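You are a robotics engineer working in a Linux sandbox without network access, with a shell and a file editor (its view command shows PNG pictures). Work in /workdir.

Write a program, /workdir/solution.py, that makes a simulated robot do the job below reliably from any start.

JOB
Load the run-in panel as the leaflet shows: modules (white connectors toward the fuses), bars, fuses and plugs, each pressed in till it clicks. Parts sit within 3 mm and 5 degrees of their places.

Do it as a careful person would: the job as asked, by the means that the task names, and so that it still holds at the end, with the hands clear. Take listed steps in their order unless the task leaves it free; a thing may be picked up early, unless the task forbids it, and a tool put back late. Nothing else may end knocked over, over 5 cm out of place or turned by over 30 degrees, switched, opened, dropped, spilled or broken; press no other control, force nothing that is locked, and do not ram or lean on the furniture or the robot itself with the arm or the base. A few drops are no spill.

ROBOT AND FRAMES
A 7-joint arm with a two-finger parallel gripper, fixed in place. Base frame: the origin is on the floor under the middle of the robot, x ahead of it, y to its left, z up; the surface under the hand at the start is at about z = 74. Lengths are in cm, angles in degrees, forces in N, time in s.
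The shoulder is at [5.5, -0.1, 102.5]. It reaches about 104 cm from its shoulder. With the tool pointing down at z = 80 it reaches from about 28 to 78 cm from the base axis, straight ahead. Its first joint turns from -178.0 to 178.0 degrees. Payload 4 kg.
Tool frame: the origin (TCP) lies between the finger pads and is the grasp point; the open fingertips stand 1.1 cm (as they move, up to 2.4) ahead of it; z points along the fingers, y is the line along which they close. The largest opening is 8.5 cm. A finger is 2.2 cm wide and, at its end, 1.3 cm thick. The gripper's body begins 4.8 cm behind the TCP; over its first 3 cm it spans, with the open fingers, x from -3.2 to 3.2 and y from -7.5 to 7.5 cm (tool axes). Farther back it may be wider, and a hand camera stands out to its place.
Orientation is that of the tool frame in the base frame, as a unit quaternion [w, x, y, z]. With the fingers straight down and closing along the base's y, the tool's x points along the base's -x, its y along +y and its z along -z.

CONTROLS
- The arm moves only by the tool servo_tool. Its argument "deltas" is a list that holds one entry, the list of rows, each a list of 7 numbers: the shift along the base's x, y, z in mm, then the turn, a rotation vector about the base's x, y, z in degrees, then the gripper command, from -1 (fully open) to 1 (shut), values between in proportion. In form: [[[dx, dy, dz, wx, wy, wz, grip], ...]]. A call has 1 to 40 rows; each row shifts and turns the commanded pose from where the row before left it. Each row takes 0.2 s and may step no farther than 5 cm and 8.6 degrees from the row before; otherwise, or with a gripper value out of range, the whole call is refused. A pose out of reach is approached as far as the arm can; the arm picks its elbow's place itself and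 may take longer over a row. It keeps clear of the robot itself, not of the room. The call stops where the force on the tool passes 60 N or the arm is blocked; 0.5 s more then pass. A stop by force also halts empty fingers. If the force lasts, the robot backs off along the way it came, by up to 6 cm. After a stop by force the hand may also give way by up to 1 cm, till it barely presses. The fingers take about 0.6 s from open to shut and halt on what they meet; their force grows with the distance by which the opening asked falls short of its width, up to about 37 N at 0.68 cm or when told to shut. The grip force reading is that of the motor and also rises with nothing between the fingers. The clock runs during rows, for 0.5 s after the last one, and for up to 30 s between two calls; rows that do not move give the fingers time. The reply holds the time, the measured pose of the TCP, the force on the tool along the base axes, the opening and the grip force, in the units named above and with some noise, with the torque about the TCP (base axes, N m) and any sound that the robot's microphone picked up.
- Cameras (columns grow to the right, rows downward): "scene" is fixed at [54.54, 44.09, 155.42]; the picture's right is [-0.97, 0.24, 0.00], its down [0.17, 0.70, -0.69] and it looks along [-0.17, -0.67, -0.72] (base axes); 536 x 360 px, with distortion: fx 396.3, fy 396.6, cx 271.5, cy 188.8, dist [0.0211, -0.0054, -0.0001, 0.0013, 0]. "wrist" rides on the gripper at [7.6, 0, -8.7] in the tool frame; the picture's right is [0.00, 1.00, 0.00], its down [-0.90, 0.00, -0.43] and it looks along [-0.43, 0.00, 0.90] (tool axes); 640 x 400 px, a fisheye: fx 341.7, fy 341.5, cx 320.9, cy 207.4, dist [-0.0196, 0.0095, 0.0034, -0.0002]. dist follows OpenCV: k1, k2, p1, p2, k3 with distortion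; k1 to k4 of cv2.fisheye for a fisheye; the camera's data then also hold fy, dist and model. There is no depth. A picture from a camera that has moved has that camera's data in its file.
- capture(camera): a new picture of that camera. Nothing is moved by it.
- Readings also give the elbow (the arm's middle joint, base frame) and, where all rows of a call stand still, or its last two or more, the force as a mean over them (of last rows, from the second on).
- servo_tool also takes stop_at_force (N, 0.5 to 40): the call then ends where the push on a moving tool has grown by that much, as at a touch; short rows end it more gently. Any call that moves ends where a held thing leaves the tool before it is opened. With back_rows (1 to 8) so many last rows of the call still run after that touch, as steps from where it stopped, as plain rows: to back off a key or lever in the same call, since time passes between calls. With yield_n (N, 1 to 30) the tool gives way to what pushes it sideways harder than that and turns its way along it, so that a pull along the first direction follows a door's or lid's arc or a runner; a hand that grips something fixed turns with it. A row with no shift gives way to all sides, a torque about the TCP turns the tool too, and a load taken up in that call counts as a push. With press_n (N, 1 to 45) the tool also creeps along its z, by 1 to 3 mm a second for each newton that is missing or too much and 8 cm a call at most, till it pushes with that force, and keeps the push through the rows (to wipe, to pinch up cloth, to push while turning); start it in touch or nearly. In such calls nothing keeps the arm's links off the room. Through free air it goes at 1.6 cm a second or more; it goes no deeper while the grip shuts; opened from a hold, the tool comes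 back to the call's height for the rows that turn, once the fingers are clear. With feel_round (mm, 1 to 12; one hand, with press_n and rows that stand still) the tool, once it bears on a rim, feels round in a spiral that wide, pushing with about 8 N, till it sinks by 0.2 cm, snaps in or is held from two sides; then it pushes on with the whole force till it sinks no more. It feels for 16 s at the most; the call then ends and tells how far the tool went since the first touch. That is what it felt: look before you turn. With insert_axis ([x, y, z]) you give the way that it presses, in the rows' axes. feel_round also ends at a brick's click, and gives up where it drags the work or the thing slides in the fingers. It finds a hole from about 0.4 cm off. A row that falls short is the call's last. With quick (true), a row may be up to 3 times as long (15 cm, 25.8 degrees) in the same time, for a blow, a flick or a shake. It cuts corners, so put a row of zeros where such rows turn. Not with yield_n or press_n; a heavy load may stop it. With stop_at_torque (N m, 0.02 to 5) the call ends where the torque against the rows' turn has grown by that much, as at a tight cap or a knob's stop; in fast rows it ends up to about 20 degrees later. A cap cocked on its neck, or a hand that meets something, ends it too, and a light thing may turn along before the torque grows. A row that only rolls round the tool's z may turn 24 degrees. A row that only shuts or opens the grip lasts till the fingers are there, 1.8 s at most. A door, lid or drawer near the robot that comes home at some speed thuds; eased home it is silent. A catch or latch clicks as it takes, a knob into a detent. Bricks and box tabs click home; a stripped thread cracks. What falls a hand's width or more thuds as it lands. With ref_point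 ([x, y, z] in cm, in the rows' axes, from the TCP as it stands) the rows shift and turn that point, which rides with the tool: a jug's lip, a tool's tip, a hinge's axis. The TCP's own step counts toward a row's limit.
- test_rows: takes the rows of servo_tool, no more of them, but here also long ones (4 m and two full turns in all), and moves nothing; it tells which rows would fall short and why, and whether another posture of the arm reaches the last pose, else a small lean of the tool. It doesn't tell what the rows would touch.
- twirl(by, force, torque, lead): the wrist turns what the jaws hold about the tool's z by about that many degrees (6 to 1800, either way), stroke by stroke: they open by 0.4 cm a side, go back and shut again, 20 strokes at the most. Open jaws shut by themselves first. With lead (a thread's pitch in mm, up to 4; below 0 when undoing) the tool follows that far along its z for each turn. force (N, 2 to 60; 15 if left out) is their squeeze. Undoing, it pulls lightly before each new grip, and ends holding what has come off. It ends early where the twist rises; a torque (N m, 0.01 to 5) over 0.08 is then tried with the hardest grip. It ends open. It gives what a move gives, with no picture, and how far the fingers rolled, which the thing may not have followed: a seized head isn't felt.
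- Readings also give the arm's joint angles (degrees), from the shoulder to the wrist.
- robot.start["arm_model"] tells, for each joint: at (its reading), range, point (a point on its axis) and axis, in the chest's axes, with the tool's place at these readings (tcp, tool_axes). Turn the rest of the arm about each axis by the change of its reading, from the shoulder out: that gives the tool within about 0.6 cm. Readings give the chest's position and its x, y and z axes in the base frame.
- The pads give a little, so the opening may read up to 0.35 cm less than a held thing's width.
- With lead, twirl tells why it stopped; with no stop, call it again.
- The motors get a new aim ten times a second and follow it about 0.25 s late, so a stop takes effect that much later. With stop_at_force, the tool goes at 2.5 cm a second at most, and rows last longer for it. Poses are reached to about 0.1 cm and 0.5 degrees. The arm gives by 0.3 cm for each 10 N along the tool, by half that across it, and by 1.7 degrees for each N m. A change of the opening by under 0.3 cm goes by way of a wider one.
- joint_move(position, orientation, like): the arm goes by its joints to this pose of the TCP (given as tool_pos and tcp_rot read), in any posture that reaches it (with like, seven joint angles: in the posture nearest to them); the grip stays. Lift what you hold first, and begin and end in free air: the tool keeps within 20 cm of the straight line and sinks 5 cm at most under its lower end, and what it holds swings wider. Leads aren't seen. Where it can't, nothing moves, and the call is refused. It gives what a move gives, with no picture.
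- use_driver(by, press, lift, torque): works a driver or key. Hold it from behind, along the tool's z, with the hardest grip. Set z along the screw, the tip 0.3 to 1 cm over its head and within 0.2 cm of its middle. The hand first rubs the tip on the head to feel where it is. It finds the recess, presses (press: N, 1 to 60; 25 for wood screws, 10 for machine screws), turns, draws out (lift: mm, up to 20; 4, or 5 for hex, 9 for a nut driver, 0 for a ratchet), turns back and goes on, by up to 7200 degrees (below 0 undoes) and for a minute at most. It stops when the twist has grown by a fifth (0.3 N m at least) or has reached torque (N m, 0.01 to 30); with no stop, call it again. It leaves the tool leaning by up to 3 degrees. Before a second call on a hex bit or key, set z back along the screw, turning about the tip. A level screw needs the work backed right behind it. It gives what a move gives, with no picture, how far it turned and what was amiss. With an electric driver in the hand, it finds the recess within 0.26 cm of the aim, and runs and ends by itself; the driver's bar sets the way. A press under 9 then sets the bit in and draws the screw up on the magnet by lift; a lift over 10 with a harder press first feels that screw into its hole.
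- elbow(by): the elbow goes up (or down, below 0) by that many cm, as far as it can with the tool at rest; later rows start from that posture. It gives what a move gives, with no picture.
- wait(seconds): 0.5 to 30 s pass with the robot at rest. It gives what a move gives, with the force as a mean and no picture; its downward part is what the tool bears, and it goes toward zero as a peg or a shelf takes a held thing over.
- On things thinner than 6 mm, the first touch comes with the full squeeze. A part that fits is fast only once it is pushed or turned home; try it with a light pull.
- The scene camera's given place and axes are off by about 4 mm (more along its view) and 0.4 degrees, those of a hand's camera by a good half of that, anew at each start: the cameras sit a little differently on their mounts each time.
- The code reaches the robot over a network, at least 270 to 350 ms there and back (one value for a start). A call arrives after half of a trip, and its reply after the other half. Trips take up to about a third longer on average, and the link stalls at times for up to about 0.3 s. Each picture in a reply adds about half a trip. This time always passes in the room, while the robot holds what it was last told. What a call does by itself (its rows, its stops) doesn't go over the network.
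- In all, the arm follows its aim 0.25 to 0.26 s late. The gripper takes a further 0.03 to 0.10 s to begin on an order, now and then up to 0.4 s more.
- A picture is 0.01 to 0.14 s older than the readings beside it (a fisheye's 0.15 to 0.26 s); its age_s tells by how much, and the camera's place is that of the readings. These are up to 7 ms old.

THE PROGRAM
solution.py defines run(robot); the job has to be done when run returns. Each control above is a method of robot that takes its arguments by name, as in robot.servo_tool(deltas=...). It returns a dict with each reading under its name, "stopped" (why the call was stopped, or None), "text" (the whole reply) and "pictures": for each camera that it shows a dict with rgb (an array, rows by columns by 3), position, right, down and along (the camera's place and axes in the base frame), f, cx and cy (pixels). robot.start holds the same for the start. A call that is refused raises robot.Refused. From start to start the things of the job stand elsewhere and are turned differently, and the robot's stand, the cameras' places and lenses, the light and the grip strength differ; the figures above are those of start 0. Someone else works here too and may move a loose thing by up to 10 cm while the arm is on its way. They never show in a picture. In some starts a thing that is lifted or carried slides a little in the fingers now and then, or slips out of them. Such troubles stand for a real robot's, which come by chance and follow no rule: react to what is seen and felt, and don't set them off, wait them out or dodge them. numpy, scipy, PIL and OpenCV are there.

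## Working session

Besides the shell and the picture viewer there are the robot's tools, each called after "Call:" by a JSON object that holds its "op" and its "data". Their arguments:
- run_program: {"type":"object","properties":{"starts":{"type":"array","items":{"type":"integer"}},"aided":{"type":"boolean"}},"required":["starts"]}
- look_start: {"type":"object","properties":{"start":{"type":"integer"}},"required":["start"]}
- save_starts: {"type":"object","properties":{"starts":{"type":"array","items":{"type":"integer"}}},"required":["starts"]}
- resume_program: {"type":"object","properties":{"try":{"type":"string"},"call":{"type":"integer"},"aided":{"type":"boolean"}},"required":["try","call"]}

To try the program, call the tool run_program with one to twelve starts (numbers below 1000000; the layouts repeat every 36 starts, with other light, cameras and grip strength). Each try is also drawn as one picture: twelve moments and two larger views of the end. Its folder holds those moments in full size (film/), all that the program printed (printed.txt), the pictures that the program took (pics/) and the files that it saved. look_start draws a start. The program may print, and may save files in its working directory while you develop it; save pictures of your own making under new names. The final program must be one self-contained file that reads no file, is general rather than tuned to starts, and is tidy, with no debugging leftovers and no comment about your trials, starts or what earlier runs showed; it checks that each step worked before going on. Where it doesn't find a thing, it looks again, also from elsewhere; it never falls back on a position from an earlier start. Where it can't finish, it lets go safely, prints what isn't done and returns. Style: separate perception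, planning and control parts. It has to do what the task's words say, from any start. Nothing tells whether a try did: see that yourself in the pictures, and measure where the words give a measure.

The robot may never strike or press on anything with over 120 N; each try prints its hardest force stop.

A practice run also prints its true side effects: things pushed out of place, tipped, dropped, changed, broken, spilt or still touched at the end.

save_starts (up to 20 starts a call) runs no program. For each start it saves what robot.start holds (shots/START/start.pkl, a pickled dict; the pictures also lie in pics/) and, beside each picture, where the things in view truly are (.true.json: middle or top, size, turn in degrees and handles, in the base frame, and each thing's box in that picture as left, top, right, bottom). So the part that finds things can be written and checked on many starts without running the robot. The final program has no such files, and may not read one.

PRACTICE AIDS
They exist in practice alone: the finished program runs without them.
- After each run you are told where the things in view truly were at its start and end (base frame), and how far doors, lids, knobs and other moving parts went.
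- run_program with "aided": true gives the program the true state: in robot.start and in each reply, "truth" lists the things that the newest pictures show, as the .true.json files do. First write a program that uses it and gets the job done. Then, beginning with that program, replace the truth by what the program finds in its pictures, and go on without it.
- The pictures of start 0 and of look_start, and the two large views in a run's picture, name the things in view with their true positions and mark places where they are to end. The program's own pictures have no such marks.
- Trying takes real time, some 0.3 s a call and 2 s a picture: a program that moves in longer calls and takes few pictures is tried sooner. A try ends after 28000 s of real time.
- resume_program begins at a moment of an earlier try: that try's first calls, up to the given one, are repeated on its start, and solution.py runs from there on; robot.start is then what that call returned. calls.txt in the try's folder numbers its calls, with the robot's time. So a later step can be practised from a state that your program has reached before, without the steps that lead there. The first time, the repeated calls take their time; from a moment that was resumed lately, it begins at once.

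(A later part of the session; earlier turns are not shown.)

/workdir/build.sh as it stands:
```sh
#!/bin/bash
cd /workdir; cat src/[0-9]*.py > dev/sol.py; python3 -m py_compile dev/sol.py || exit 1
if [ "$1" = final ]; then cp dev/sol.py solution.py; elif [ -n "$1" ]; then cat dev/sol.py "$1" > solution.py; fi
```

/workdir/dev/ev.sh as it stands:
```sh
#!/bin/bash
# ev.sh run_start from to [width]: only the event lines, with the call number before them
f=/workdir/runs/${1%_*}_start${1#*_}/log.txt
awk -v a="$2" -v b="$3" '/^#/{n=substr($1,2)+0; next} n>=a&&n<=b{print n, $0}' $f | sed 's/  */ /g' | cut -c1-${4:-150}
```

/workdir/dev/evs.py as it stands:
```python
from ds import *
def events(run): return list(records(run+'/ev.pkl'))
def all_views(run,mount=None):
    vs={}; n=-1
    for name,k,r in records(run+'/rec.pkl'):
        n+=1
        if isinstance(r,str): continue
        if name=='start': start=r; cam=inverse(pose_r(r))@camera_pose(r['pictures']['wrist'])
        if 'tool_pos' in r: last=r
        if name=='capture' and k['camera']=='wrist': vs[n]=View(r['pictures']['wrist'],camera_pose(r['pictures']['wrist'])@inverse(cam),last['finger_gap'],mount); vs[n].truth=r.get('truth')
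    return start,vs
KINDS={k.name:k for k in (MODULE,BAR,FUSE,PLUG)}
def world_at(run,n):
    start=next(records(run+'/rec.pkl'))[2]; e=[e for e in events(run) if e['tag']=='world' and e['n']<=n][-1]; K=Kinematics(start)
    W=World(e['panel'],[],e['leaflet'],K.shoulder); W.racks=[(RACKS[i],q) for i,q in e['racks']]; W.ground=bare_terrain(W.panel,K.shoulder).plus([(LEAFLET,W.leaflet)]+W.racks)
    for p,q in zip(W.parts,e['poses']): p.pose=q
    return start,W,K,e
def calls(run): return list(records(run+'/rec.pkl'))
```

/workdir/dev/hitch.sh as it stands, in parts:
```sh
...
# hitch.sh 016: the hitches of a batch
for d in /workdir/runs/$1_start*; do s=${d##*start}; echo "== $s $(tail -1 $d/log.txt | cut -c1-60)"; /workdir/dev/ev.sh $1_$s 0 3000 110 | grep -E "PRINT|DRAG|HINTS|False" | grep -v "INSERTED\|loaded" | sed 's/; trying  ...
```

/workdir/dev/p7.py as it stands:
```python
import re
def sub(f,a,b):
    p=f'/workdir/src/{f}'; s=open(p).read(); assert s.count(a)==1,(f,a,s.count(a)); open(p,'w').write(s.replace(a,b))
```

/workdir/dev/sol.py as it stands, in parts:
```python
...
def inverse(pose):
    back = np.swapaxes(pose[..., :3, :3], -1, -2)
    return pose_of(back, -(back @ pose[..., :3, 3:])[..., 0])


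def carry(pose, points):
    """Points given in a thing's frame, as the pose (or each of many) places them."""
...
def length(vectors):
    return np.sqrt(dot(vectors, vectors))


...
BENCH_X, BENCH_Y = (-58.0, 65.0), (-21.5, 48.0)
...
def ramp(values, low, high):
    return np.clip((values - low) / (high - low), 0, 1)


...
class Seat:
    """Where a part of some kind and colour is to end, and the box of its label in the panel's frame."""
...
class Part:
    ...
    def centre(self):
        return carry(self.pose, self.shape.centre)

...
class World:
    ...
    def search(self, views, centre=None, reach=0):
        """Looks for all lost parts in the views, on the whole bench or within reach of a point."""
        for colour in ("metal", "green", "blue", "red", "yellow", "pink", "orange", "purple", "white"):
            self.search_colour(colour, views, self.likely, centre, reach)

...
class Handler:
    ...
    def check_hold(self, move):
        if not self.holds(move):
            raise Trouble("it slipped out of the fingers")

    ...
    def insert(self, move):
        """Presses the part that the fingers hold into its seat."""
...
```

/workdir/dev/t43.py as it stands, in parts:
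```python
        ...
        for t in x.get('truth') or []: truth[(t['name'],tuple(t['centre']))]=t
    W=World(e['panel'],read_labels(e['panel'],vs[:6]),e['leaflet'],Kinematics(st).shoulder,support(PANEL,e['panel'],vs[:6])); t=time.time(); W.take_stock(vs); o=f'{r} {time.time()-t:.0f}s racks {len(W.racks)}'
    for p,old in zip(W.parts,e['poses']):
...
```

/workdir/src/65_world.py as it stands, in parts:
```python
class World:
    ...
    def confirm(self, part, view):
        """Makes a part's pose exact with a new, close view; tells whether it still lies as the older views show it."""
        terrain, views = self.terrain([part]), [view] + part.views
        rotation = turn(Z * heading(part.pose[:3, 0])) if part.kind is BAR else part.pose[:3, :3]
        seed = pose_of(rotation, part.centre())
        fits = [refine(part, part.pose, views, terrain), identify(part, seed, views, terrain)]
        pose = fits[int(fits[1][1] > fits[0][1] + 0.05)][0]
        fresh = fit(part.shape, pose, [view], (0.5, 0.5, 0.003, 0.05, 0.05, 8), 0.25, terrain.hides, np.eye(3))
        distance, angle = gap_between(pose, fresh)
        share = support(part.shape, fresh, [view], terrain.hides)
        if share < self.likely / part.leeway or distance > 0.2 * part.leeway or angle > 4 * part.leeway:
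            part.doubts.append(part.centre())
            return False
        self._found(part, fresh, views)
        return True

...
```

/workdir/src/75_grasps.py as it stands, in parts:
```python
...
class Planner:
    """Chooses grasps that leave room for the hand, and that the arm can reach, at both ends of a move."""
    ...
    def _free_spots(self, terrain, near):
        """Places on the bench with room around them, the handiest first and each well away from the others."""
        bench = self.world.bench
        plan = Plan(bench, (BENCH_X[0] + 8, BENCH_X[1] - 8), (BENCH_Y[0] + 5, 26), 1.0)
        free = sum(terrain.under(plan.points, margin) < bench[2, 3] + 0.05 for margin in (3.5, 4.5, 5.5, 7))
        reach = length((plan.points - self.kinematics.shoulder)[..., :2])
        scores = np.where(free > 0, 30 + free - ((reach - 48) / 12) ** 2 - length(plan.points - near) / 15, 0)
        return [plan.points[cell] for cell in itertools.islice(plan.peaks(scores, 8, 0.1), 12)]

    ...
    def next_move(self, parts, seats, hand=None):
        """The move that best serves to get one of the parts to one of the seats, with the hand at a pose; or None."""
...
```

```bash
cd /workdir && cat > dev/t56.py <<'E'
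"""slips: where the hand was and where the part was found; and how near the bench's edge parts are carried"""
from evs import *
import re
for run in sorted(glob.glob('runs/01[4-9]_start*')+glob.glob('runs/02*_start*')):
    if not os.path.exists(run+'/ev.pkl'): continue
    w=[e for e in events(run) if e['tag']=='world'][0]; I=inverse(w['panel']); L=open(run+'/log.txt').read().split('\n'); p=None; prev=None; low=(0,0)
    for i,l in enumerate(L):
        m=re.search(r'^#(\d+) (\w+).*p=\[([^\]]*)\].*gap=([\d.]+)',l)
        if m:
            prev=p; p=carry(I,np.array(eval(m[3]))); kind=m[2]; n=int(m[1])
            if kind=='joint' and 0.2<float(m[4])<5 and p[1]<low[0]: low=(round(p[1],1),n)
        if 'slipped out' in l:
            name=l.split('PRINT ')[1].split(':')[0]; f=None
            for k in L[i:i+80]:
                q=re.search(r"SEARCH.*\('"+name+r"', (\[[^\]]*\])",k)
                if q: f=np.array(eval(q[1])); break
            print(run[5:].replace('_start','_'),n,name,kind,'hand',p.round(0),'found',None if f is None else f.round(0),'' if f is None else f'd {length((f-p)[:2]):.0f}')
    if low[0]<-18: print('   carried at y',low,run)
E
OMP_NUM_THREADS=1 python3 dev/t56.py | sed 's/  */ /g; s/np.float64//'
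```

```text
014_1 298 red module joint hand [-0. -7. 11.] found [ 1. -14. -0.] d 8
 carried at y ((-24.9), 318) runs/014_start1
014_11 128 blue module joint hand [-2. 6. 8.] found [-16. -4. -1.] d 16
014_11 145 blue module joint hand [-11. 12. 10.] found [-17. 15. -0.] d 7
 carried at y ((-23.2), 209) runs/014_start11
014_30 49 green module joint hand [-13. -6. 9.] found [-15. -13. -1.] d 7
014_30 118 green module joint hand [-34. 8. 7.] found [-30. 16. -1.] d 8
014_30 202 blue module servo hand [-38. 12. 7.] found [-38. 11. -0.] d 1
014_30 612 white plug joint hand [19. -4. 8.] found [24. -0. -1.] d 7
015_11 57 green module joint hand [-16. 12. 9.] found [-16. 11. -1.] d 1
 carried at y ((-18.5), 354) runs/015_start27
015_39 137 blue module servo hand [-15. -6. 7.] found [-14. -6. -0.] d 2
015_41 208 red module joint hand [ 6. 7. 11.] found [11. 3. 1.] d 6
015_41 300 red module joint hand [-23. -13. 6.] found [-23. -14. 0.] d 2
 carried at y ((-18.1), 323) runs/015_start41
015_45 129 green module joint hand [5. 5. 8.] found [5. 2. 1.] d 3
015_45 373 red module servo hand [ 0. -7. 4.] found [-23. -14. -1.] d 24
015_46 295 bar servo hand [53. -1. 8.] found [53. -6. 0.] d 6
016_48 281 bar joint hand [ 2. 7. 10.] found [26. -7. 1.] d 28
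016_48 336 bar joint hand [ 9. -0. 11.] found [26. -7. 1.] d 18
016_49 92 green module joint hand [-15. 5. 9.] found [-22. 4. 0.] d 7
016_49 419 purple fuse joint hand [16. 7. 13.] found [20. 14. -1.] d 8
016_54 231 red module joint hand [-21. -6. 8.] found [-24. -15. -1.] d 9
016_56 48 green module servo hand [-23. -11. 7.] found [-24. -12. -1.] d 2
016_56 310 bar servo hand [ 25. -14. 7.] found [ 25. -15. -0.] d 2
016_56 523 pink fuse joint hand [50. 19. 8.] found [49. 23. -1.] d 4
 carried at y ((-18.5), 473) runs/016_start56
016_57 179 red module joint hand [-15. 9. 9.] found [7. 4. 2.] d 23
016_57 214 red module joint hand [3. 1. 8.] found [7. 4. 2.] d 5
 carried at y ((-19.0), 326) runs/016_start57
017_42 280 red module joint hand [-15. -4. 9.] found [-19. -11. -1.] d 8
017_61 423 orange fuse joint hand [ 6. 18. 7.] found [ 8. 16. -1.] d 3
017_61 520 yellow plug joint hand [18. 4. 8.] found [25. 3. -1.] d 7
017_62 90 green module joint hand [-8. 8. 10.] found [-21. 15. -1.] d 15
017_68 82 green module joint hand [-6. 7. 11.] found [-24. -14. -1.] d 27
017_68 138 green module joint hand [-27. -14. 17.] found [-24. -14. -1.] d 3
017_68 289 red module joint hand [-15. -1. 9.] found [-14. -10. 0.] d 9
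```

```bash
cd /workdir && cat > /tmp/e.py <<'E'
import sys; sys.path.insert(0,'/workdir/dev')
from p7 import sub
sub('75_grasps.py','''        scores = np.where(free > 0, 30 + free - ((reach - 48) / 12) ** 2 - length(plan.points - near) / 15, 0)
''','''        # What slips on its way to a spot near the edge may fall off the bench.
        brink = 2 * ramp(carry(inverse(bench), plan.points)[..., 1] - BENCH_Y[0], 12, 5)
        scores = np.where(free > 0, 30 + free - brink - ((reach - 48) / 12) ** 2 - length(plan.points - near) / 15, 0)
''')
sub('65_world.py','''        pose = fits[int(fits[1][1] > fits[0][1] + 0.05)][0]
''','''        # A part without older views has just been set down by the hand, so its attitude is well known.
        pose = fits[int(fits[1][1] > fits[0][1] + (0.05 if part.views else 0.1))][0]
''')
E
python3 /tmp/e.py; ./build.sh; cat > dev/t57.py <<'E'
"""replan the ASIDE plans of runs"""
from evs import *
import re
for run in sys.argv[1:]:
    L=os.popen(f"dev/ev.sh {run[5:].replace('_start','_')} 0 3000 200").read().split('\n')
    for a,l in zip(L,L[1:]):
        if 'ASIDE' not in l or 'CONFIRM' not in a: continue
        n=int(l.split()[0]); st,W,K,w=world_at(run,n); P=Planner(W,K)
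        at=np.array([float(x) for x in re.search(r'at \[([^\]]*)\]',l)[1].split()])
        part=min((p for p in W.parts if p.colour==w['colour'] and p.pose is not None),key=lambda p:length(carry(inverse(W.panel),p.centre())-at))
        seats=[Seat(part.kind,w['colour'],s) for s in w['seats']]; t=time.time(); m=P.next_move([part],seats,w['hand'])
        old=re.search(r'ASIDE \[([^\]]*)\] cost ([\d.]+)',l)
        print(run[5:].replace('_start','_'),n,part.name,'at',at[:2].round(0),'was',np.array(old[1].split()[:2],float).round(0),old[2],'now',None if m is None else ('seat' if m.seat else carry(inverse(W.panel),m.goal[:3,3])[:2].round(0),round(float(m.cost),1)),f'{time.time()-t:.0f}s',flush=True)
E
(OMP_NUM_THREADS=1 python3 dev/t57.py runs/016_start* > v/o1.txt 2>&1 &  OMP_NUM_THREADS=1 python3 dev/t57.py runs/017_start* > v/o2.txt 2>&1; wait); cat v/o1.txt v/o2.txt | sed 's/array//g; s/  */ /g; s/\. / /g; s/\.\]/]/g; s/[()]//g' | cut -c1-110
```

```text
016_48 88 green module at [-22 18] was [-40 -16] 5.1 now [-40., -15], 5.1 9s
016_48 391 pink fuse at [21 16] was [ 39 -12] 7.2 now [ 39., -12], 7.2 7s
016_48 437 orange fuse at [17 15] was [ 39 -12] 7.3 now [ 39., -12], 7.3 7s
016_48 484 purple fuse at [ 32 -17] was [ 34 -15] 7.2 now [ 38., -12], 7.2 8s
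016_49 317 pink fuse at [40 6] was [ 42 -14] 7.5 now [ 28., -11], 7.6 5s
016_49 361 orange fuse at [53 17] was [ 43 -14] 8.4 now [ 43., -14], 8.4 8s
016_49 429 purple fuse at [20 14] was [29 3] 7.7 now [29., 3], 7.7 8s
016_50 80 green module at [-27 25] was [-41 -17] 5.8 now [-6., 19], 5.8 9s
016_50 328 pink fuse at [ 8 12] was [-19 -14] 8.1 now [-1., 19], 8.3 6s
016_50 409 purple fuse at [26 -3] was [28 -9] 7.5 now [28., -9], 7.5 7s
016_50 512 yellow plug at [24 8] was [ 43 -16] 5.6 now [26., 3], 5.6 8s
016_51 227 red module at [-16 26] was [-6 18] 4.9 now [-6., 18], 4.9 7s
016_51 247 red module at [-16 26] was [-6 18] 7.1 now [-6., 18], 7.1 8s
016_51 359 pink fuse at [23 13] was [53 -8] 7.3 now [53., -8], 7.3 6s
016_51 403 orange fuse at [45 21] was [53 -8] 7.2 now [53., -8], 7.2 6s
016_52 160 blue module at [-11 -13] was [-36 -17] 5.8 now [ 3., 18], 5.8 5s
016_52 343 pink fuse at [ 12 -15] was [33 2] 8.5 now [33., 2], 8.5 6s
016_52 386 orange fuse at [ 24 -11] was [36 2] 7.5 now [36., 2], 7.5 7s
016_52 441 purple fuse at [50 23] was [46 2] 6.5 now [46., 2], 6.5 7s
016_54 84 green module at [-17 -4] was [-43 -16] 3.7 now [-45., -9], 3.7 8s
016_54 182 blue module at [-15 5] was [-22 -14] 4.6 now [-22., -15], 4.6 7s
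016_54 284 red module at [ 5 -13] was [-21 -15] 4.9 now [-21., -15], 4.9 6s
016_54 387 pink fuse at [36 8] was [ 38 -12] 9.1 now [52., -9], 9.1 5s
016_54 459 purple fuse at [41 25] was [ 38 -13] 9.0 now [52., -9], 9.1 8s
016_55 82 green module at [-20 13] was [-36 -14] 2.6 now [-28., -14], 2.6 8s
016_55 170 blue module at [-35 20] was [-39 -14] 2.7 now [-16., 17], 2.7 8s
016_55 253 red module at [-15 -11] was [-29 -14] 3.4 now [-30., -13], 3.4 6s
016_55 357 pink fuse at [21 22] was [ 6 19] 7.3 now [ 6., 19], 7.3 7s
016_56 174 blue module at [-23 28] was [-33 -16] 3.1 now [-25., -14], 3.1 10s
016_56 347 bar at [ 25 -15] was [ 45 -16] 8.2 now [51., -9], 8.0 1s
016_56 363 bar at [ 25 -15] was [ 45 -16] 7.4 now [51., -9], 7.4 3s
016_56 378 bar at [ 25 -15] was [ 45 -16] 8.7 now [51., -9], 7.3 2s
016_56 416 bar at [ 25 -15] was [ 45 -16] 8.7 now [51., -9], 7.3 2s
016_56 429 bar at [ 25 -15] was [ 45 -16] 8.4 now [51., -9], 8.3 3s
016_56 444 bar at [ 25 -15] was [ 45 -16] 8.9 now [51., -9], 7.6 2s
016_56 533 pink fuse at [49 23] was [52 -6] 7.5 now [52., -6], 7.5 8s
016_56 607 purple fuse at [49 6] was [52 -6] 7.2 now [52., -6], 7.2 8s
016_57 224 red module at [7 4] was [ 40 -12] 3.7 now [ 40., -12], 3.7 8s
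016_57 293 red module at [-43 2] was [-46 -15] 7.4 now [-47., -9], 7.6 8s
016_57 318 red module at [-46 -14] was [-42 -16] 3.6 now [-47., -9], 3.6 5s
016_57 445 pink fuse at [47 15] was [ 46 -17] 10.1 now [27., -9], 10.1 6s
016_57 493 orange fuse at [25 4] was [ 28 -12] 7.2 now [27., -9], 7.2 7s
016_57 535 purple fuse at [30 12] was [ 28 -12] 9.7 now [27., -9], 9.7 6s
017_40 87 green module at [-29 29] was [-41 -16] 6.5 now [-24., 19], 6.5 8s
017_40 337 pink fuse at [36 13] was [ 49 -16] 7.5 now [ 35., -10], 7.5 6s
017_40 411 purple fuse at [22 15] was [ 28 -16] 7.2 now [ 37., -13], 7.2 7s
017_42 84 green module at [-15 -0] was [-42 -14] 4.3 now [-45., -10], 4.3 6s
017_42 242 red module at [ -4 -13] was [-40 -16] 4.4 now [-32., -15], 4.4 6s
017_42 382 pink fuse at [16 14] was [ 39 -11] 7.4 now [ 39., -11], 7.4 7s
017_42 452 purple fuse at [25 4] was [ 39 -11] 7.6 now [ 39., -11], 7.6 7s
017_58 315 pink fuse at [47 14] was [34 -9] 9.0 now [34., -9], 9.0 6s
017_58 362 orange fuse at [ 4 13] was [ 28 -11] 8.4 now [-21., -10], 8.4 6s
017_58 411 purple fuse at [24 -3] was [ 28 -11] 9.3 now [ 27., -15], 9.3 5s
017_58 458 white plug at [30 18] was [ 37 -14] 6.1 now [48., -9], 6.1 8s
017_58 539 white plug at [18 -3] was [ 36 -16] 6.6 now [ 28., -16], 6.4 6s
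017_59 303 pink fuse at [54 7] was [ 50 -14] 6.5 now [53., -6], 6.5 8s
017_59 352 orange fuse at [10 16] was [17 18] 6.6 now [17., 18], 6.6 6s
017_59 400 purple fuse at [ 26 -17] was [ 38 -13] 6.9 now [ 38., -13], 6.9 8s
017_60 228 red module at [ 0 -13] was [-19 -14] 3.9 now [ 27., -15], 3.9 6s
017_60 320 bar at [35 7] was [ 52 -14] 9.6 now [ 53., -12], 9.6 2s
017_60 368 pink fuse at [53 -3] was [ 44 -16] 6.6 now [54., -9], 6.5 7s
017_60 412 orange fuse at [ 17 -17] was [ 44 -16] 6.6 now [ 27., -14], 6.7 6s
017_60 460 purple fuse at [44 -1] was [ 44 -16] 7.5 now [ 28., -15], 7.5 5s
017_61 315 pink fuse at [-2 20] was [-1 19] 6.6 now [-1., 19], 6.6 8s
017_61 344 pink fuse at [-0 18] was [ 0 19] 6.5 now [ 0., 19], 6.5 7s
017_61 361 pink fuse at [-9 16] was [-7 19] 6.5 now [-7., 19], 6.5 8s
017_61 414 orange fuse at [11 14] was [ 6 19] 6.6 now [ 6., 19], 6.6 7s
017_62 231 red module at [-38 22] was [-40 -16] 3.2 now [-32., -15], 3.2 8s
017_62 362 orange fuse at [ 8 15] was [ 39 -12] 6.5 now [ 39., -12], 6.5 11s
017_62 409 purple fuse at [26 25] was [ 39 -12] 7.9 now [ 39., -12], 7.9 8s
017_67 218 red module at [ 1 -12] was [-27 -16] 4.3 now [ 49., -10], 4.3 6s
017_67 343 orange fuse at [24 3] was [41 -5] 6.6 now [41., -5], 6.6 8s
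017_68 128 green module at [-40 8] was [-26 -15] 4.4 now [-26., -15], 4.4 8s
017_68 216 blue module at [-12 -12] was [-27 -16] 3.1 now [-27., -17], 3.1 7s
017_68 447 orange fuse at [ 26 -15] was [ 35 -14] 7.3 now [ 38., -12], 7.3 8s
017_68 492 purple fuse at [ 5 16] was [-19 -14] 8.2 now [ 38., -12], 8.2 7s
```

```bash
cd /workdir && ls && cat build.sh && wc -l src/*.py && awk 'length>120' src/*.py
```

```text
build.sh
dev
pics
runs
shots
snap
solution.py
src
start0
v
#!/bin/bash
cd /workdir; cat src/[0-9]*.py > dev/sol.py; python3 -m py_compile dev/sol.py || exit 1
if [ "$1" = final ]; then cp dev/sol.py solution.py; elif [ -n "$1" ]; then cat dev/sol.py "$1" > solution.py; fi
   118 src/10_geometry.py
   226 src/20_models.py
   188 src/30_view.py
   130 src/40_fit.py
   139 src/50_fixtures.py
   229 src/60_parts.py
   132 src/65_world.py
   244 src/70_reach.py
   291 src/75_grasps.py
    99 src/80_arm.py
    88 src/85_scout.py
   356 src/90_job.py
  2240 total
```

```bash
cd /workdir && cp -r src snap/src_09 && ./build.sh final && grep -n "import\|open(" solution.py | head -20 && sed -n 1,345p solution.py
```

```text
7:import itertools
8:import re
9:from dataclasses import dataclass
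10:from typing import NamedTuple
12:import cv2
13:import numpy as np
14:from scipy.optimize import linear_sum_assignment
15:from scipy.spatial import cKDTree
16:from scipy.spatial.transform import Rotation
"""Loads the run-in panel: modules, hold-down bars, fuses and plugs.

The file has five parts: geometry, models of the things, perception, planning
and control.  Lengths are in cm, angles in degrees, forces in N.  A pose is a
4 x 4 matrix that takes a thing's own frame to the base frame.
"""
import itertools
import re
from dataclasses import dataclass
from typing import NamedTuple

import cv2
import numpy as np
from scipy.optimize import linear_sum_assignment
from scipy.spatial import cKDTree
from scipy.spatial.transform import Rotation

# =============================================================================
# Geometry
# =============================================================================

X, Y, Z = np.eye(3)


def turn(rotvec):
    """The rotation matrix (or matrices) of a rotation vector in degrees."""
    return Rotation.from_rotvec(rotvec, degrees=True).as_matrix()


def rotvec_of(rotation):
    return Rotation.from_matrix(rotation).as_rotvec(degrees=True)


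def pose_of(rotation=None, position=(0, 0, 0)):
    rotation = np.eye(3) if rotation is None else rotation
    position = np.asarray(position, float)
    pose = np.zeros(np.broadcast_shapes(rotation.shape[:-2], position.shape[:-1]) + (4, 4))
    pose[..., :3, :3], pose[..., :3, 3], pose[..., 3, 3] = rotation, position, 1
    return pose


def inverse(pose):
    back = np.swapaxes(pose[..., :3, :3], -1, -2)
    return pose_of(back, -(back @ pose[..., :3, 3:])[..., 0])


def carry(pose, points):
    """Points given in a thing's frame, as the pose (or each of many) places them."""
    points = np.asarray(points, float)
    if pose.ndim == 2:
        return points @ pose[:3, :3].T + pose[:3, 3]
    if points.ndim == 1:
        return pose[..., :3, :3] @ points + pose[..., :3, 3]
    placed = pose[:, :3].reshape(-1, 4) @ np.c_[points, np.ones(len(points))].T
    return np.swapaxes(placed.reshape(len(pose), 3, -1), 1, 2)


def shifted(pose, shift):
    moved = np.array(pose)
    moved[..., :3, 3] += shift
    return moved


def gap_between(a, b):
    """Distance and angle from one pose to another."""
    return length(a[:3, 3] - b[:3, 3]), length(rotvec_of(a[:3, :3] @ b[:3, :3].T))


def misalignment(poses, other):
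    """From 0 to 4, how differently each of the poses is turned than another one."""
    return 3 - np.einsum("nij,ij->n", poses[:, :3, :3], other[:3, :3])


def heading(vector):
    return np.degrees(np.arctan2(vector[1], vector[0]))


def angle_between(a, b):
    return np.degrees(np.arccos(np.clip(dot(unit(a), unit(b)), -1, 1)))


def dot(a, b):
    return np.einsum("...i,...i->...", a, b)


def length(vectors):
    return np.sqrt(dot(vectors, vectors))


def unit(vectors):
    return vectors / (length(vectors)[..., None] + 1e-12)


def upended(up):
    """The least turn that brings the direction `up` to the vertical."""
    axis = np.cross(up, Z) if np.abs(up[:2]).max() > 1e-6 else X
    return turn(unit(axis) * angle_between(up, Z))


def yawing(step):
    """Turns about the vertical all the way round, so many degrees apart."""
    return turn(Z * np.arange(0, 360, step)[:, None])


def compass(step):
    """Level directions all the way round, so many degrees apart."""
    return yawing(step) @ X


def spread(low, high, step):
    """Evenly spaced values from low to high, both included, at most step apart."""
    return np.linspace(low, high, int(np.ceil((high - low) / step - 1e-6)) + 1)


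def lattice(*axes):
    return np.stack(np.meshgrid(*axes, indexing="ij"), -1).reshape(-1, len(axes))


# =============================================================================
# Models of the things, as painted boxes
# =============================================================================

def corners(spans):
    """Boxes given as (x0, x1, y0, y1, z0, z1), as pairs of their lowest and highest corners."""
    return np.array(spans, float).reshape(-1, 3, 2).transpose(0, 2, 1)


class Shape:
    """A rigid thing made of boxes (paint, x0, x1, y0, y1, z0, z1) in its own frame.

    Its edges are sampled every `step` cm for fitting to pictures.  `solids` are
    further boxes that take up room but make no edge worth looking for.
    """

    def __init__(self, boxes, step, solids=()):
        self.paints = [box[0] for box in boxes]
        self.boxes = corners([box[1:] for box in boxes])
        self.solids = corners([box[1:] for box in boxes] + list(solids))
        self.low, self.high = self.solids[:, 0].min(0), self.solids[:, 1].max(0)
        self.centre = (self.low + self.high) / 2
        self.radius = np.linalg.norm(self.high - self.low) / 2
        self.outline = np.unique(np.vstack([lattice(*(spread(*span, 2.0) for span in box.T)) for box in self.solids
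                                            if np.ptp(box, axis=0).min() > 0.09]), axis=0)
        self.edge_points, self.edge_tangents = self._sample_edges(step)
        self.surfaces = {}

    def _sample_edges(self, step):
        points, tangents = [], []
        for box, axis in itertools.product(self.boxes, range(3)):
            low, high = box[:, axis]
            if high - low < 0.3:
                continue
            count = max(1, round((high - low) / step))
            axes = list(box.T)
            axes[axis] = low + 0.08 + (high - low - 0.16) * (np.arange(count) + 0.5) / count
            points.append(lattice(*axes))
            tangents.append(np.tile(np.eye(3)[axis], (4 * count, 1)))
        return np.vstack(points), np.vstack(tangents)

    def surface(self, step):
        """Points on the faces of all its boxes."""
        if step not in self.surfaces:
            faces = [lattice(*(span if other == axis else spread(*span, step) for other, span in enumerate(box.T)))
                     for box in self.solids for axis in range(3)]
            self.surfaces[step] = np.vstack(faces).astype(np.float32)
        return self.surfaces[step]

    def patches(self, step):
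        """Its outer faces cut into small patches: their middles, their normals times their areas, their paints."""
        middles, normals, paints = [], [], []
        for (box, paint), axis, side in itertools.product(zip(self.boxes, self.paints), range(3), range(2)):
            size = box[1] - box[0]
            counts = np.where(np.arange(3) == axis, 1, np.ceil(size / step)).astype(int)
            axes = [low + span * (np.arange(count) + 0.5) / count for low, span, count in zip(box[0], size, counts)]
            axes[axis] = box[side, axis:axis + 1]
            points, normal = lattice(*axes), np.eye(3)[axis] * (2 * side - 1)
            area = size.prod() / size[axis] / len(points)
            points = points[(self.depth(points + 0.002 * normal) < 0) & (area > 0.004)]
            middles.append(points)
            normals.append(np.tile(normal * area, (len(points), 1)))
            paints += [paint] * len(points)
        return np.vstack(middles), np.vstack(normals), np.array(paints)

    def depth(self, points):
        """How deep points lie inside the thing; below zero outside it."""
        inside = np.minimum(points[..., None, :] - self.solids[:, 0],
                            self.solids[:, 1] - points[..., None, :])
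        return inside.min(-1).max(-1)


def block(paint, x, y, half_x, half_y, z0, z1):
    return (paint, x - half_x, x + half_x, y - half_y, y + half_y, z0, z1)


def decal(paint, x, y, half_x, half_y, z):
    return block(paint, x, y, half_x, half_y, z, z + 0.004)


def module_shape(colour):
    """Its +x end carries the white connector, and under that the tongue."""
    return Shape([block(colour, 0, 0, 2.3, 1.6, 0, 0.87),
                  block("pale", -0.8, 0, 1.12, 1.02, 0.87, 1.3),
                  decal(colour, -0.8, 0, 1.02, 0.92, 1.3),
                  block("pale", 1.72, 0, 0.37, 1.0, 0.87, 1.35),
                  decal("hollow", 1.72, 0, 0.28, 0.91, 1.35),
                  block("hollow", 0.86, 0.14, 0.27, 0.37, 0.87, 0.95),
                  block("dark", 1.2, 0, 0.45, 1.05, -0.48, 0)], 0.3)


def fuse_shape(colour):
    return Shape([block(colour, 0, 0, 0.25, 0.94, 0, 1.23),
                  block("metal", 0, 0.47, 0.05, 0.23, -0.64, 0),
                  block("metal", 0, -0.47, 0.05, 0.23, -0.64, 0)], 0.14)


def plug_shape(colour):
    return Shape([block(colour, 0, 0, 0.77, 1.57, 0.03, 2.37),
                  decal("print", 0, 0, 0.27, 0.94, 2.37),
                  block("metal", 0, 0, 0.38, 0.98, -0.6, 0.03)], 0.25)


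def bar_shape(_):
    return Shape([block("metal", 0, 0, 11.7, 0.69, 0, 0.8),
                  block("dark", 0, 0, 2.0, 0.59, 0.8, 1.97),
                  decal("hole", 10.8, 0, 0.27, 0.27, 0.8),
                  decal("hole", -10.8, 0, 0.27, 0.27, 0.8)], 0.45)


@dataclass(eq=False)
class Kind:
    """What the parts of one sort have in common."""

    name: str
    shape: callable     # gives the Shape for a colour
    holds: list         # per way to hold it: the axis of the jaws, the box between them, and a penalty
    press: tuple        # the point on top where it is pressed home
    entry: float        # how far above its seat it first meets the panel
    lying: float        # about how high its colour shows as it lies on the bench
    rests: np.ndarray   # the directions of its frame that can point up as it lies, the usual one first
    stable: int         # how many of these, from the first on, it may be put down in
    cost: float = 0.7   # what the planner counts for an easy move to its seat
    symmetric: bool = True

    def twins(self, pose):
        """The poses in which it looks the same."""
        return [pose, pose @ pose_of(turn(Z * 180))][:1 + self.symmetric]


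MODULE_BODY = (-2.3, 2.3, -1.6, 1.6, 0, 0.87)
BAR_HANDLE = (-2.0, 2.0, -0.59, 0.59, 0.8, 1.97)
FUSE_BODY = (-0.25, 0.25, -0.94, 0.94, 0, 1.23)
PLUG_BODY = (-0.77, 0.77, -1.57, 1.57, 0.03, 2.37)

MODULE = Kind("module", module_shape, [(1, MODULE_BODY, 0), (0, MODULE_BODY, 0.4)], (1.2, 0, 1.35), 0.5, 1.0,
              unit(np.array([(0.145, 0, 1), Y, -Y, X, -X, -Z])), 5, symmetric=False)
BAR = Kind("bar", bar_shape, [(1, BAR_HANDLE, 0), (0, BAR_HANDLE, 1.0)], (0, 0, 1.97), 1.25, 0.8,
           unit(np.array([Z, Y, Y - 0.8 * Z, -Z])), 2)
FUSE = Kind("fuse", fuse_shape, [(1, FUSE_BODY, 0), (0, FUSE_BODY, 0), (2, FUSE_BODY[:4] + (-0.64, 1.23), 1.0)],
            (0, 0, 1.23), 0.65, 0.45, np.array([X, Y, Z, -Z]), 1, cost=4.4)
PLUG = Kind("plug", plug_shape, [(0, PLUG_BODY, 0), (1, PLUG_BODY, 0.2)], (0, 0, 2.37), 0.6, 2.2,
            np.array([Z, X, Y, -Z]), 2)

# The leaflet's steps, in their order: the kind of part, and its colours.
STEPS = [(MODULE, ["green"] * 3), (MODULE, ["blue"] * 3), (MODULE, ["red"] * 3),
         (BAR, ["metal"] * 3), (FUSE, ["pink", "orange", "purple"]), (PLUG, ["white", "yellow"])]

# The panel's frame lies on the board under the middle module, x toward the fuses.
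BOARD_HEIGHT = 1.4
ROWS = (-6.6, 0, 6.6)
POST_X, POST_SHOULDER = 10.8, 2.0
# Per socket: kind, middle, half size and height; then the middle and half size of its label.
SOCKETS = ([(MODULE, (x, y, 2.4, 1.7, 0.55), (x, y - 2.63, 1.39, 0.3))
            for y in ROWS for x in (-6.2, 0, 6.2)]
           + [(FUSE, (14.1, y, 0.6, 1.3, 0.76), (14.1, y - 2.18, 1.0, 0.53)) for y in ROWS]
           + [(PLUG, (18.1, y, 0.9, 1.7, 0.66), (18.1, y - 2.39, 1.42, 0.45)) for y in (-3.6, 3.6)])
PANEL = Shape(
    [block("tan", 3.8, 0, 16.37, 10.37, -0.16, 0), decal("label", 0, 9.6, 5.0, 0.62, 0)]
    + [block("dark", *body[:4], 0, body[4]) for _, body, _ in SOCKETS]
    + [decal("label", *label, 0) for _, _, label in SOCKETS], 1.0,
    solids=[(-13.1, 20.7, -10.9, 10.9, -BOARD_HEIGHT, -0.1), (-15.3, 22.9, -1.2, 1.2, -BOARD_HEIGHT, -1.0),
            (-14.7, 22.3, -0.5, 0.5, -1.0, -0.6)]
    + [block("", x, y, 0.35, 0.35, 0, 0.25)[1:] for x in (-11.9, 19.5) for y in (-9.7, 9.7)]
    + [block("", x, y, half, half, 0, top)[1:] for x in (-POST_X, POST_X) for y in ROWS
       for half, top in ((0.6, POST_SHOULDER), (0.3, 3.2))])

# The bench: about how high it is, and in the panel's frame its extent and spots to survey it from.
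BENCH_HEIGHT = 74.0
BENCH_X, BENCH_Y = (-58.0, 65.0), (-21.5, 48.0)
SURVEY_SPOTS = [(-16, -8), (-40, -6), (-38, 18), (-12, 17), (18, 17), (46, 20), (48, -4), (24, -8)]
OTHER_SPOTS = [(0, -12), (-28, -12), (-50, 4), (-48, 28), (-24, 12), (4, 8), (32, 30), (56, 30), (56, 6), (38, -12)]

# The emptied module carrier, fuse stand and bar rest.
RACKS = [Shape([block("dark", 0, 0, 9.7, 9.1, 0, 0.7)]
               + [block("dark", x, y, 2.4, 1.7, 0.7, 1.25) for x in (-6.4, 0, 6.4) for y in (-6, 0, 6)], 1.0),
         Shape([block("dark", 0, 0, 11, 2.6, 0, 0.58)]
               + [block("dark", x, 0, 0.6, 1.3, 0.58, 1.38) for x in (-9.2, -5.2, -1.2)]
               + [block("dark", x, 0, 0.9, 1.7, 0.58, 1.33) for x in (3.65, 8.85)], 0.8),
         Shape([block("dark", 0, 0, 6.9, 3, 0, 0.4)]
               + [block("dark", x, 0, 0.6, 6.6, 0, 1.2) for x in (-7.5, 7.5)], 0.8)]

# The leaflet's frame lies at the middle of its lower edge, y up the sheet.
LEAFLET_LEAN = 61.0
LEAFLET = Shape([block("pale", 0, 15, 21, 15, -0.3, 0)], 2.0)

# ---- The hand, in the tool's frame ----

FULL_GAP = 8.5
PAD_HALF_WIDTH = 1.1
DOWN = np.diag([-1.0, 1.0, -1.0])


def fingertip(gap):
    """How far the fingertips stand ahead of the TCP; they swing forward as they shut."""
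    return np.sqrt(5.7 ** 2 - (gap / 2 - 0.5) ** 2) - 3.2


def finger_outlines(gap):
    """Clouds of points whose outlines cover what the hand's camera sees of the fingers."""
    inner, tip = gap / 2, fingertip(gap)
    pad = np.vstack([lattice((-1.1, 1.1), (inner, inner + 0.75), (tip, tip - 3.8)),
                     lattice((-0.8, 0.8), [inner + 1.3], (tip - 0.7, tip - 3.8))])
    link = lattice((-1.4, 1.4), (inner + 0.5, inner + 2.3), (tip - 3.0, tip - 4.6))
    knuckle = lattice((-2.0, 2.0), (0.5 * inner + 0.5, inner + 3.6), (tip - 4.2, -4.8, -8.0))
    return [cloud * [1, side, 1] for cloud in (pad, link, knuckle) for side in (-1, 1)]


def finger_boxes(gap):
    """Both fingers, as boxes that widen from the pads back to the knuckles."""
    inner, tip = gap / 2, fingertip(gap)
    boxes = []
    for half_x, y0, y1, z0, z1 in ((PAD_HALF_WIDTH, inner, inner + 1.3, tip - 3.8, tip),
                                   (0.8, inner + 1.0, inner + 1.75, tip - 3.8, tip - 1.5),
                                   (2.0, inner + 0.3, inner + 2.3, -4.8, tip - 3.8),
                                   (1.4, inner + 1.0, inner + 3.4, -4.8, tip - 4.6)):
        boxes += [("dark", -half_x, half_x, y0, y1, z0, z1), ("dark", -half_x, half_x, -y1, -y0, z0, z1)]
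    return boxes


PALM_BOXES = [block("dark", 0, 0, 3.2, 3.8, -7.8, -4.8), block("dark", 0, 0, 2.0, 7.5, -10.5, -4.8)]
WRIST_BOXES = [block("dark", 0, 0, 4.3, 4.3, -14, -7.8), block("dark", -5.0, 0, 1.5, 2.0, -14, -8),
               block("dark", 8.0, 0, 2.2, 1.8, -13, -7.8), block("pale", 5.5, 0, 3.0, 4.8, -19, -13.5),
               block("pale", 0, 0, 4.8, 4.8, -25, -14), block("pale", 0, 0, 6.0, 6.0, -36, -25)]


# =============================================================================
```

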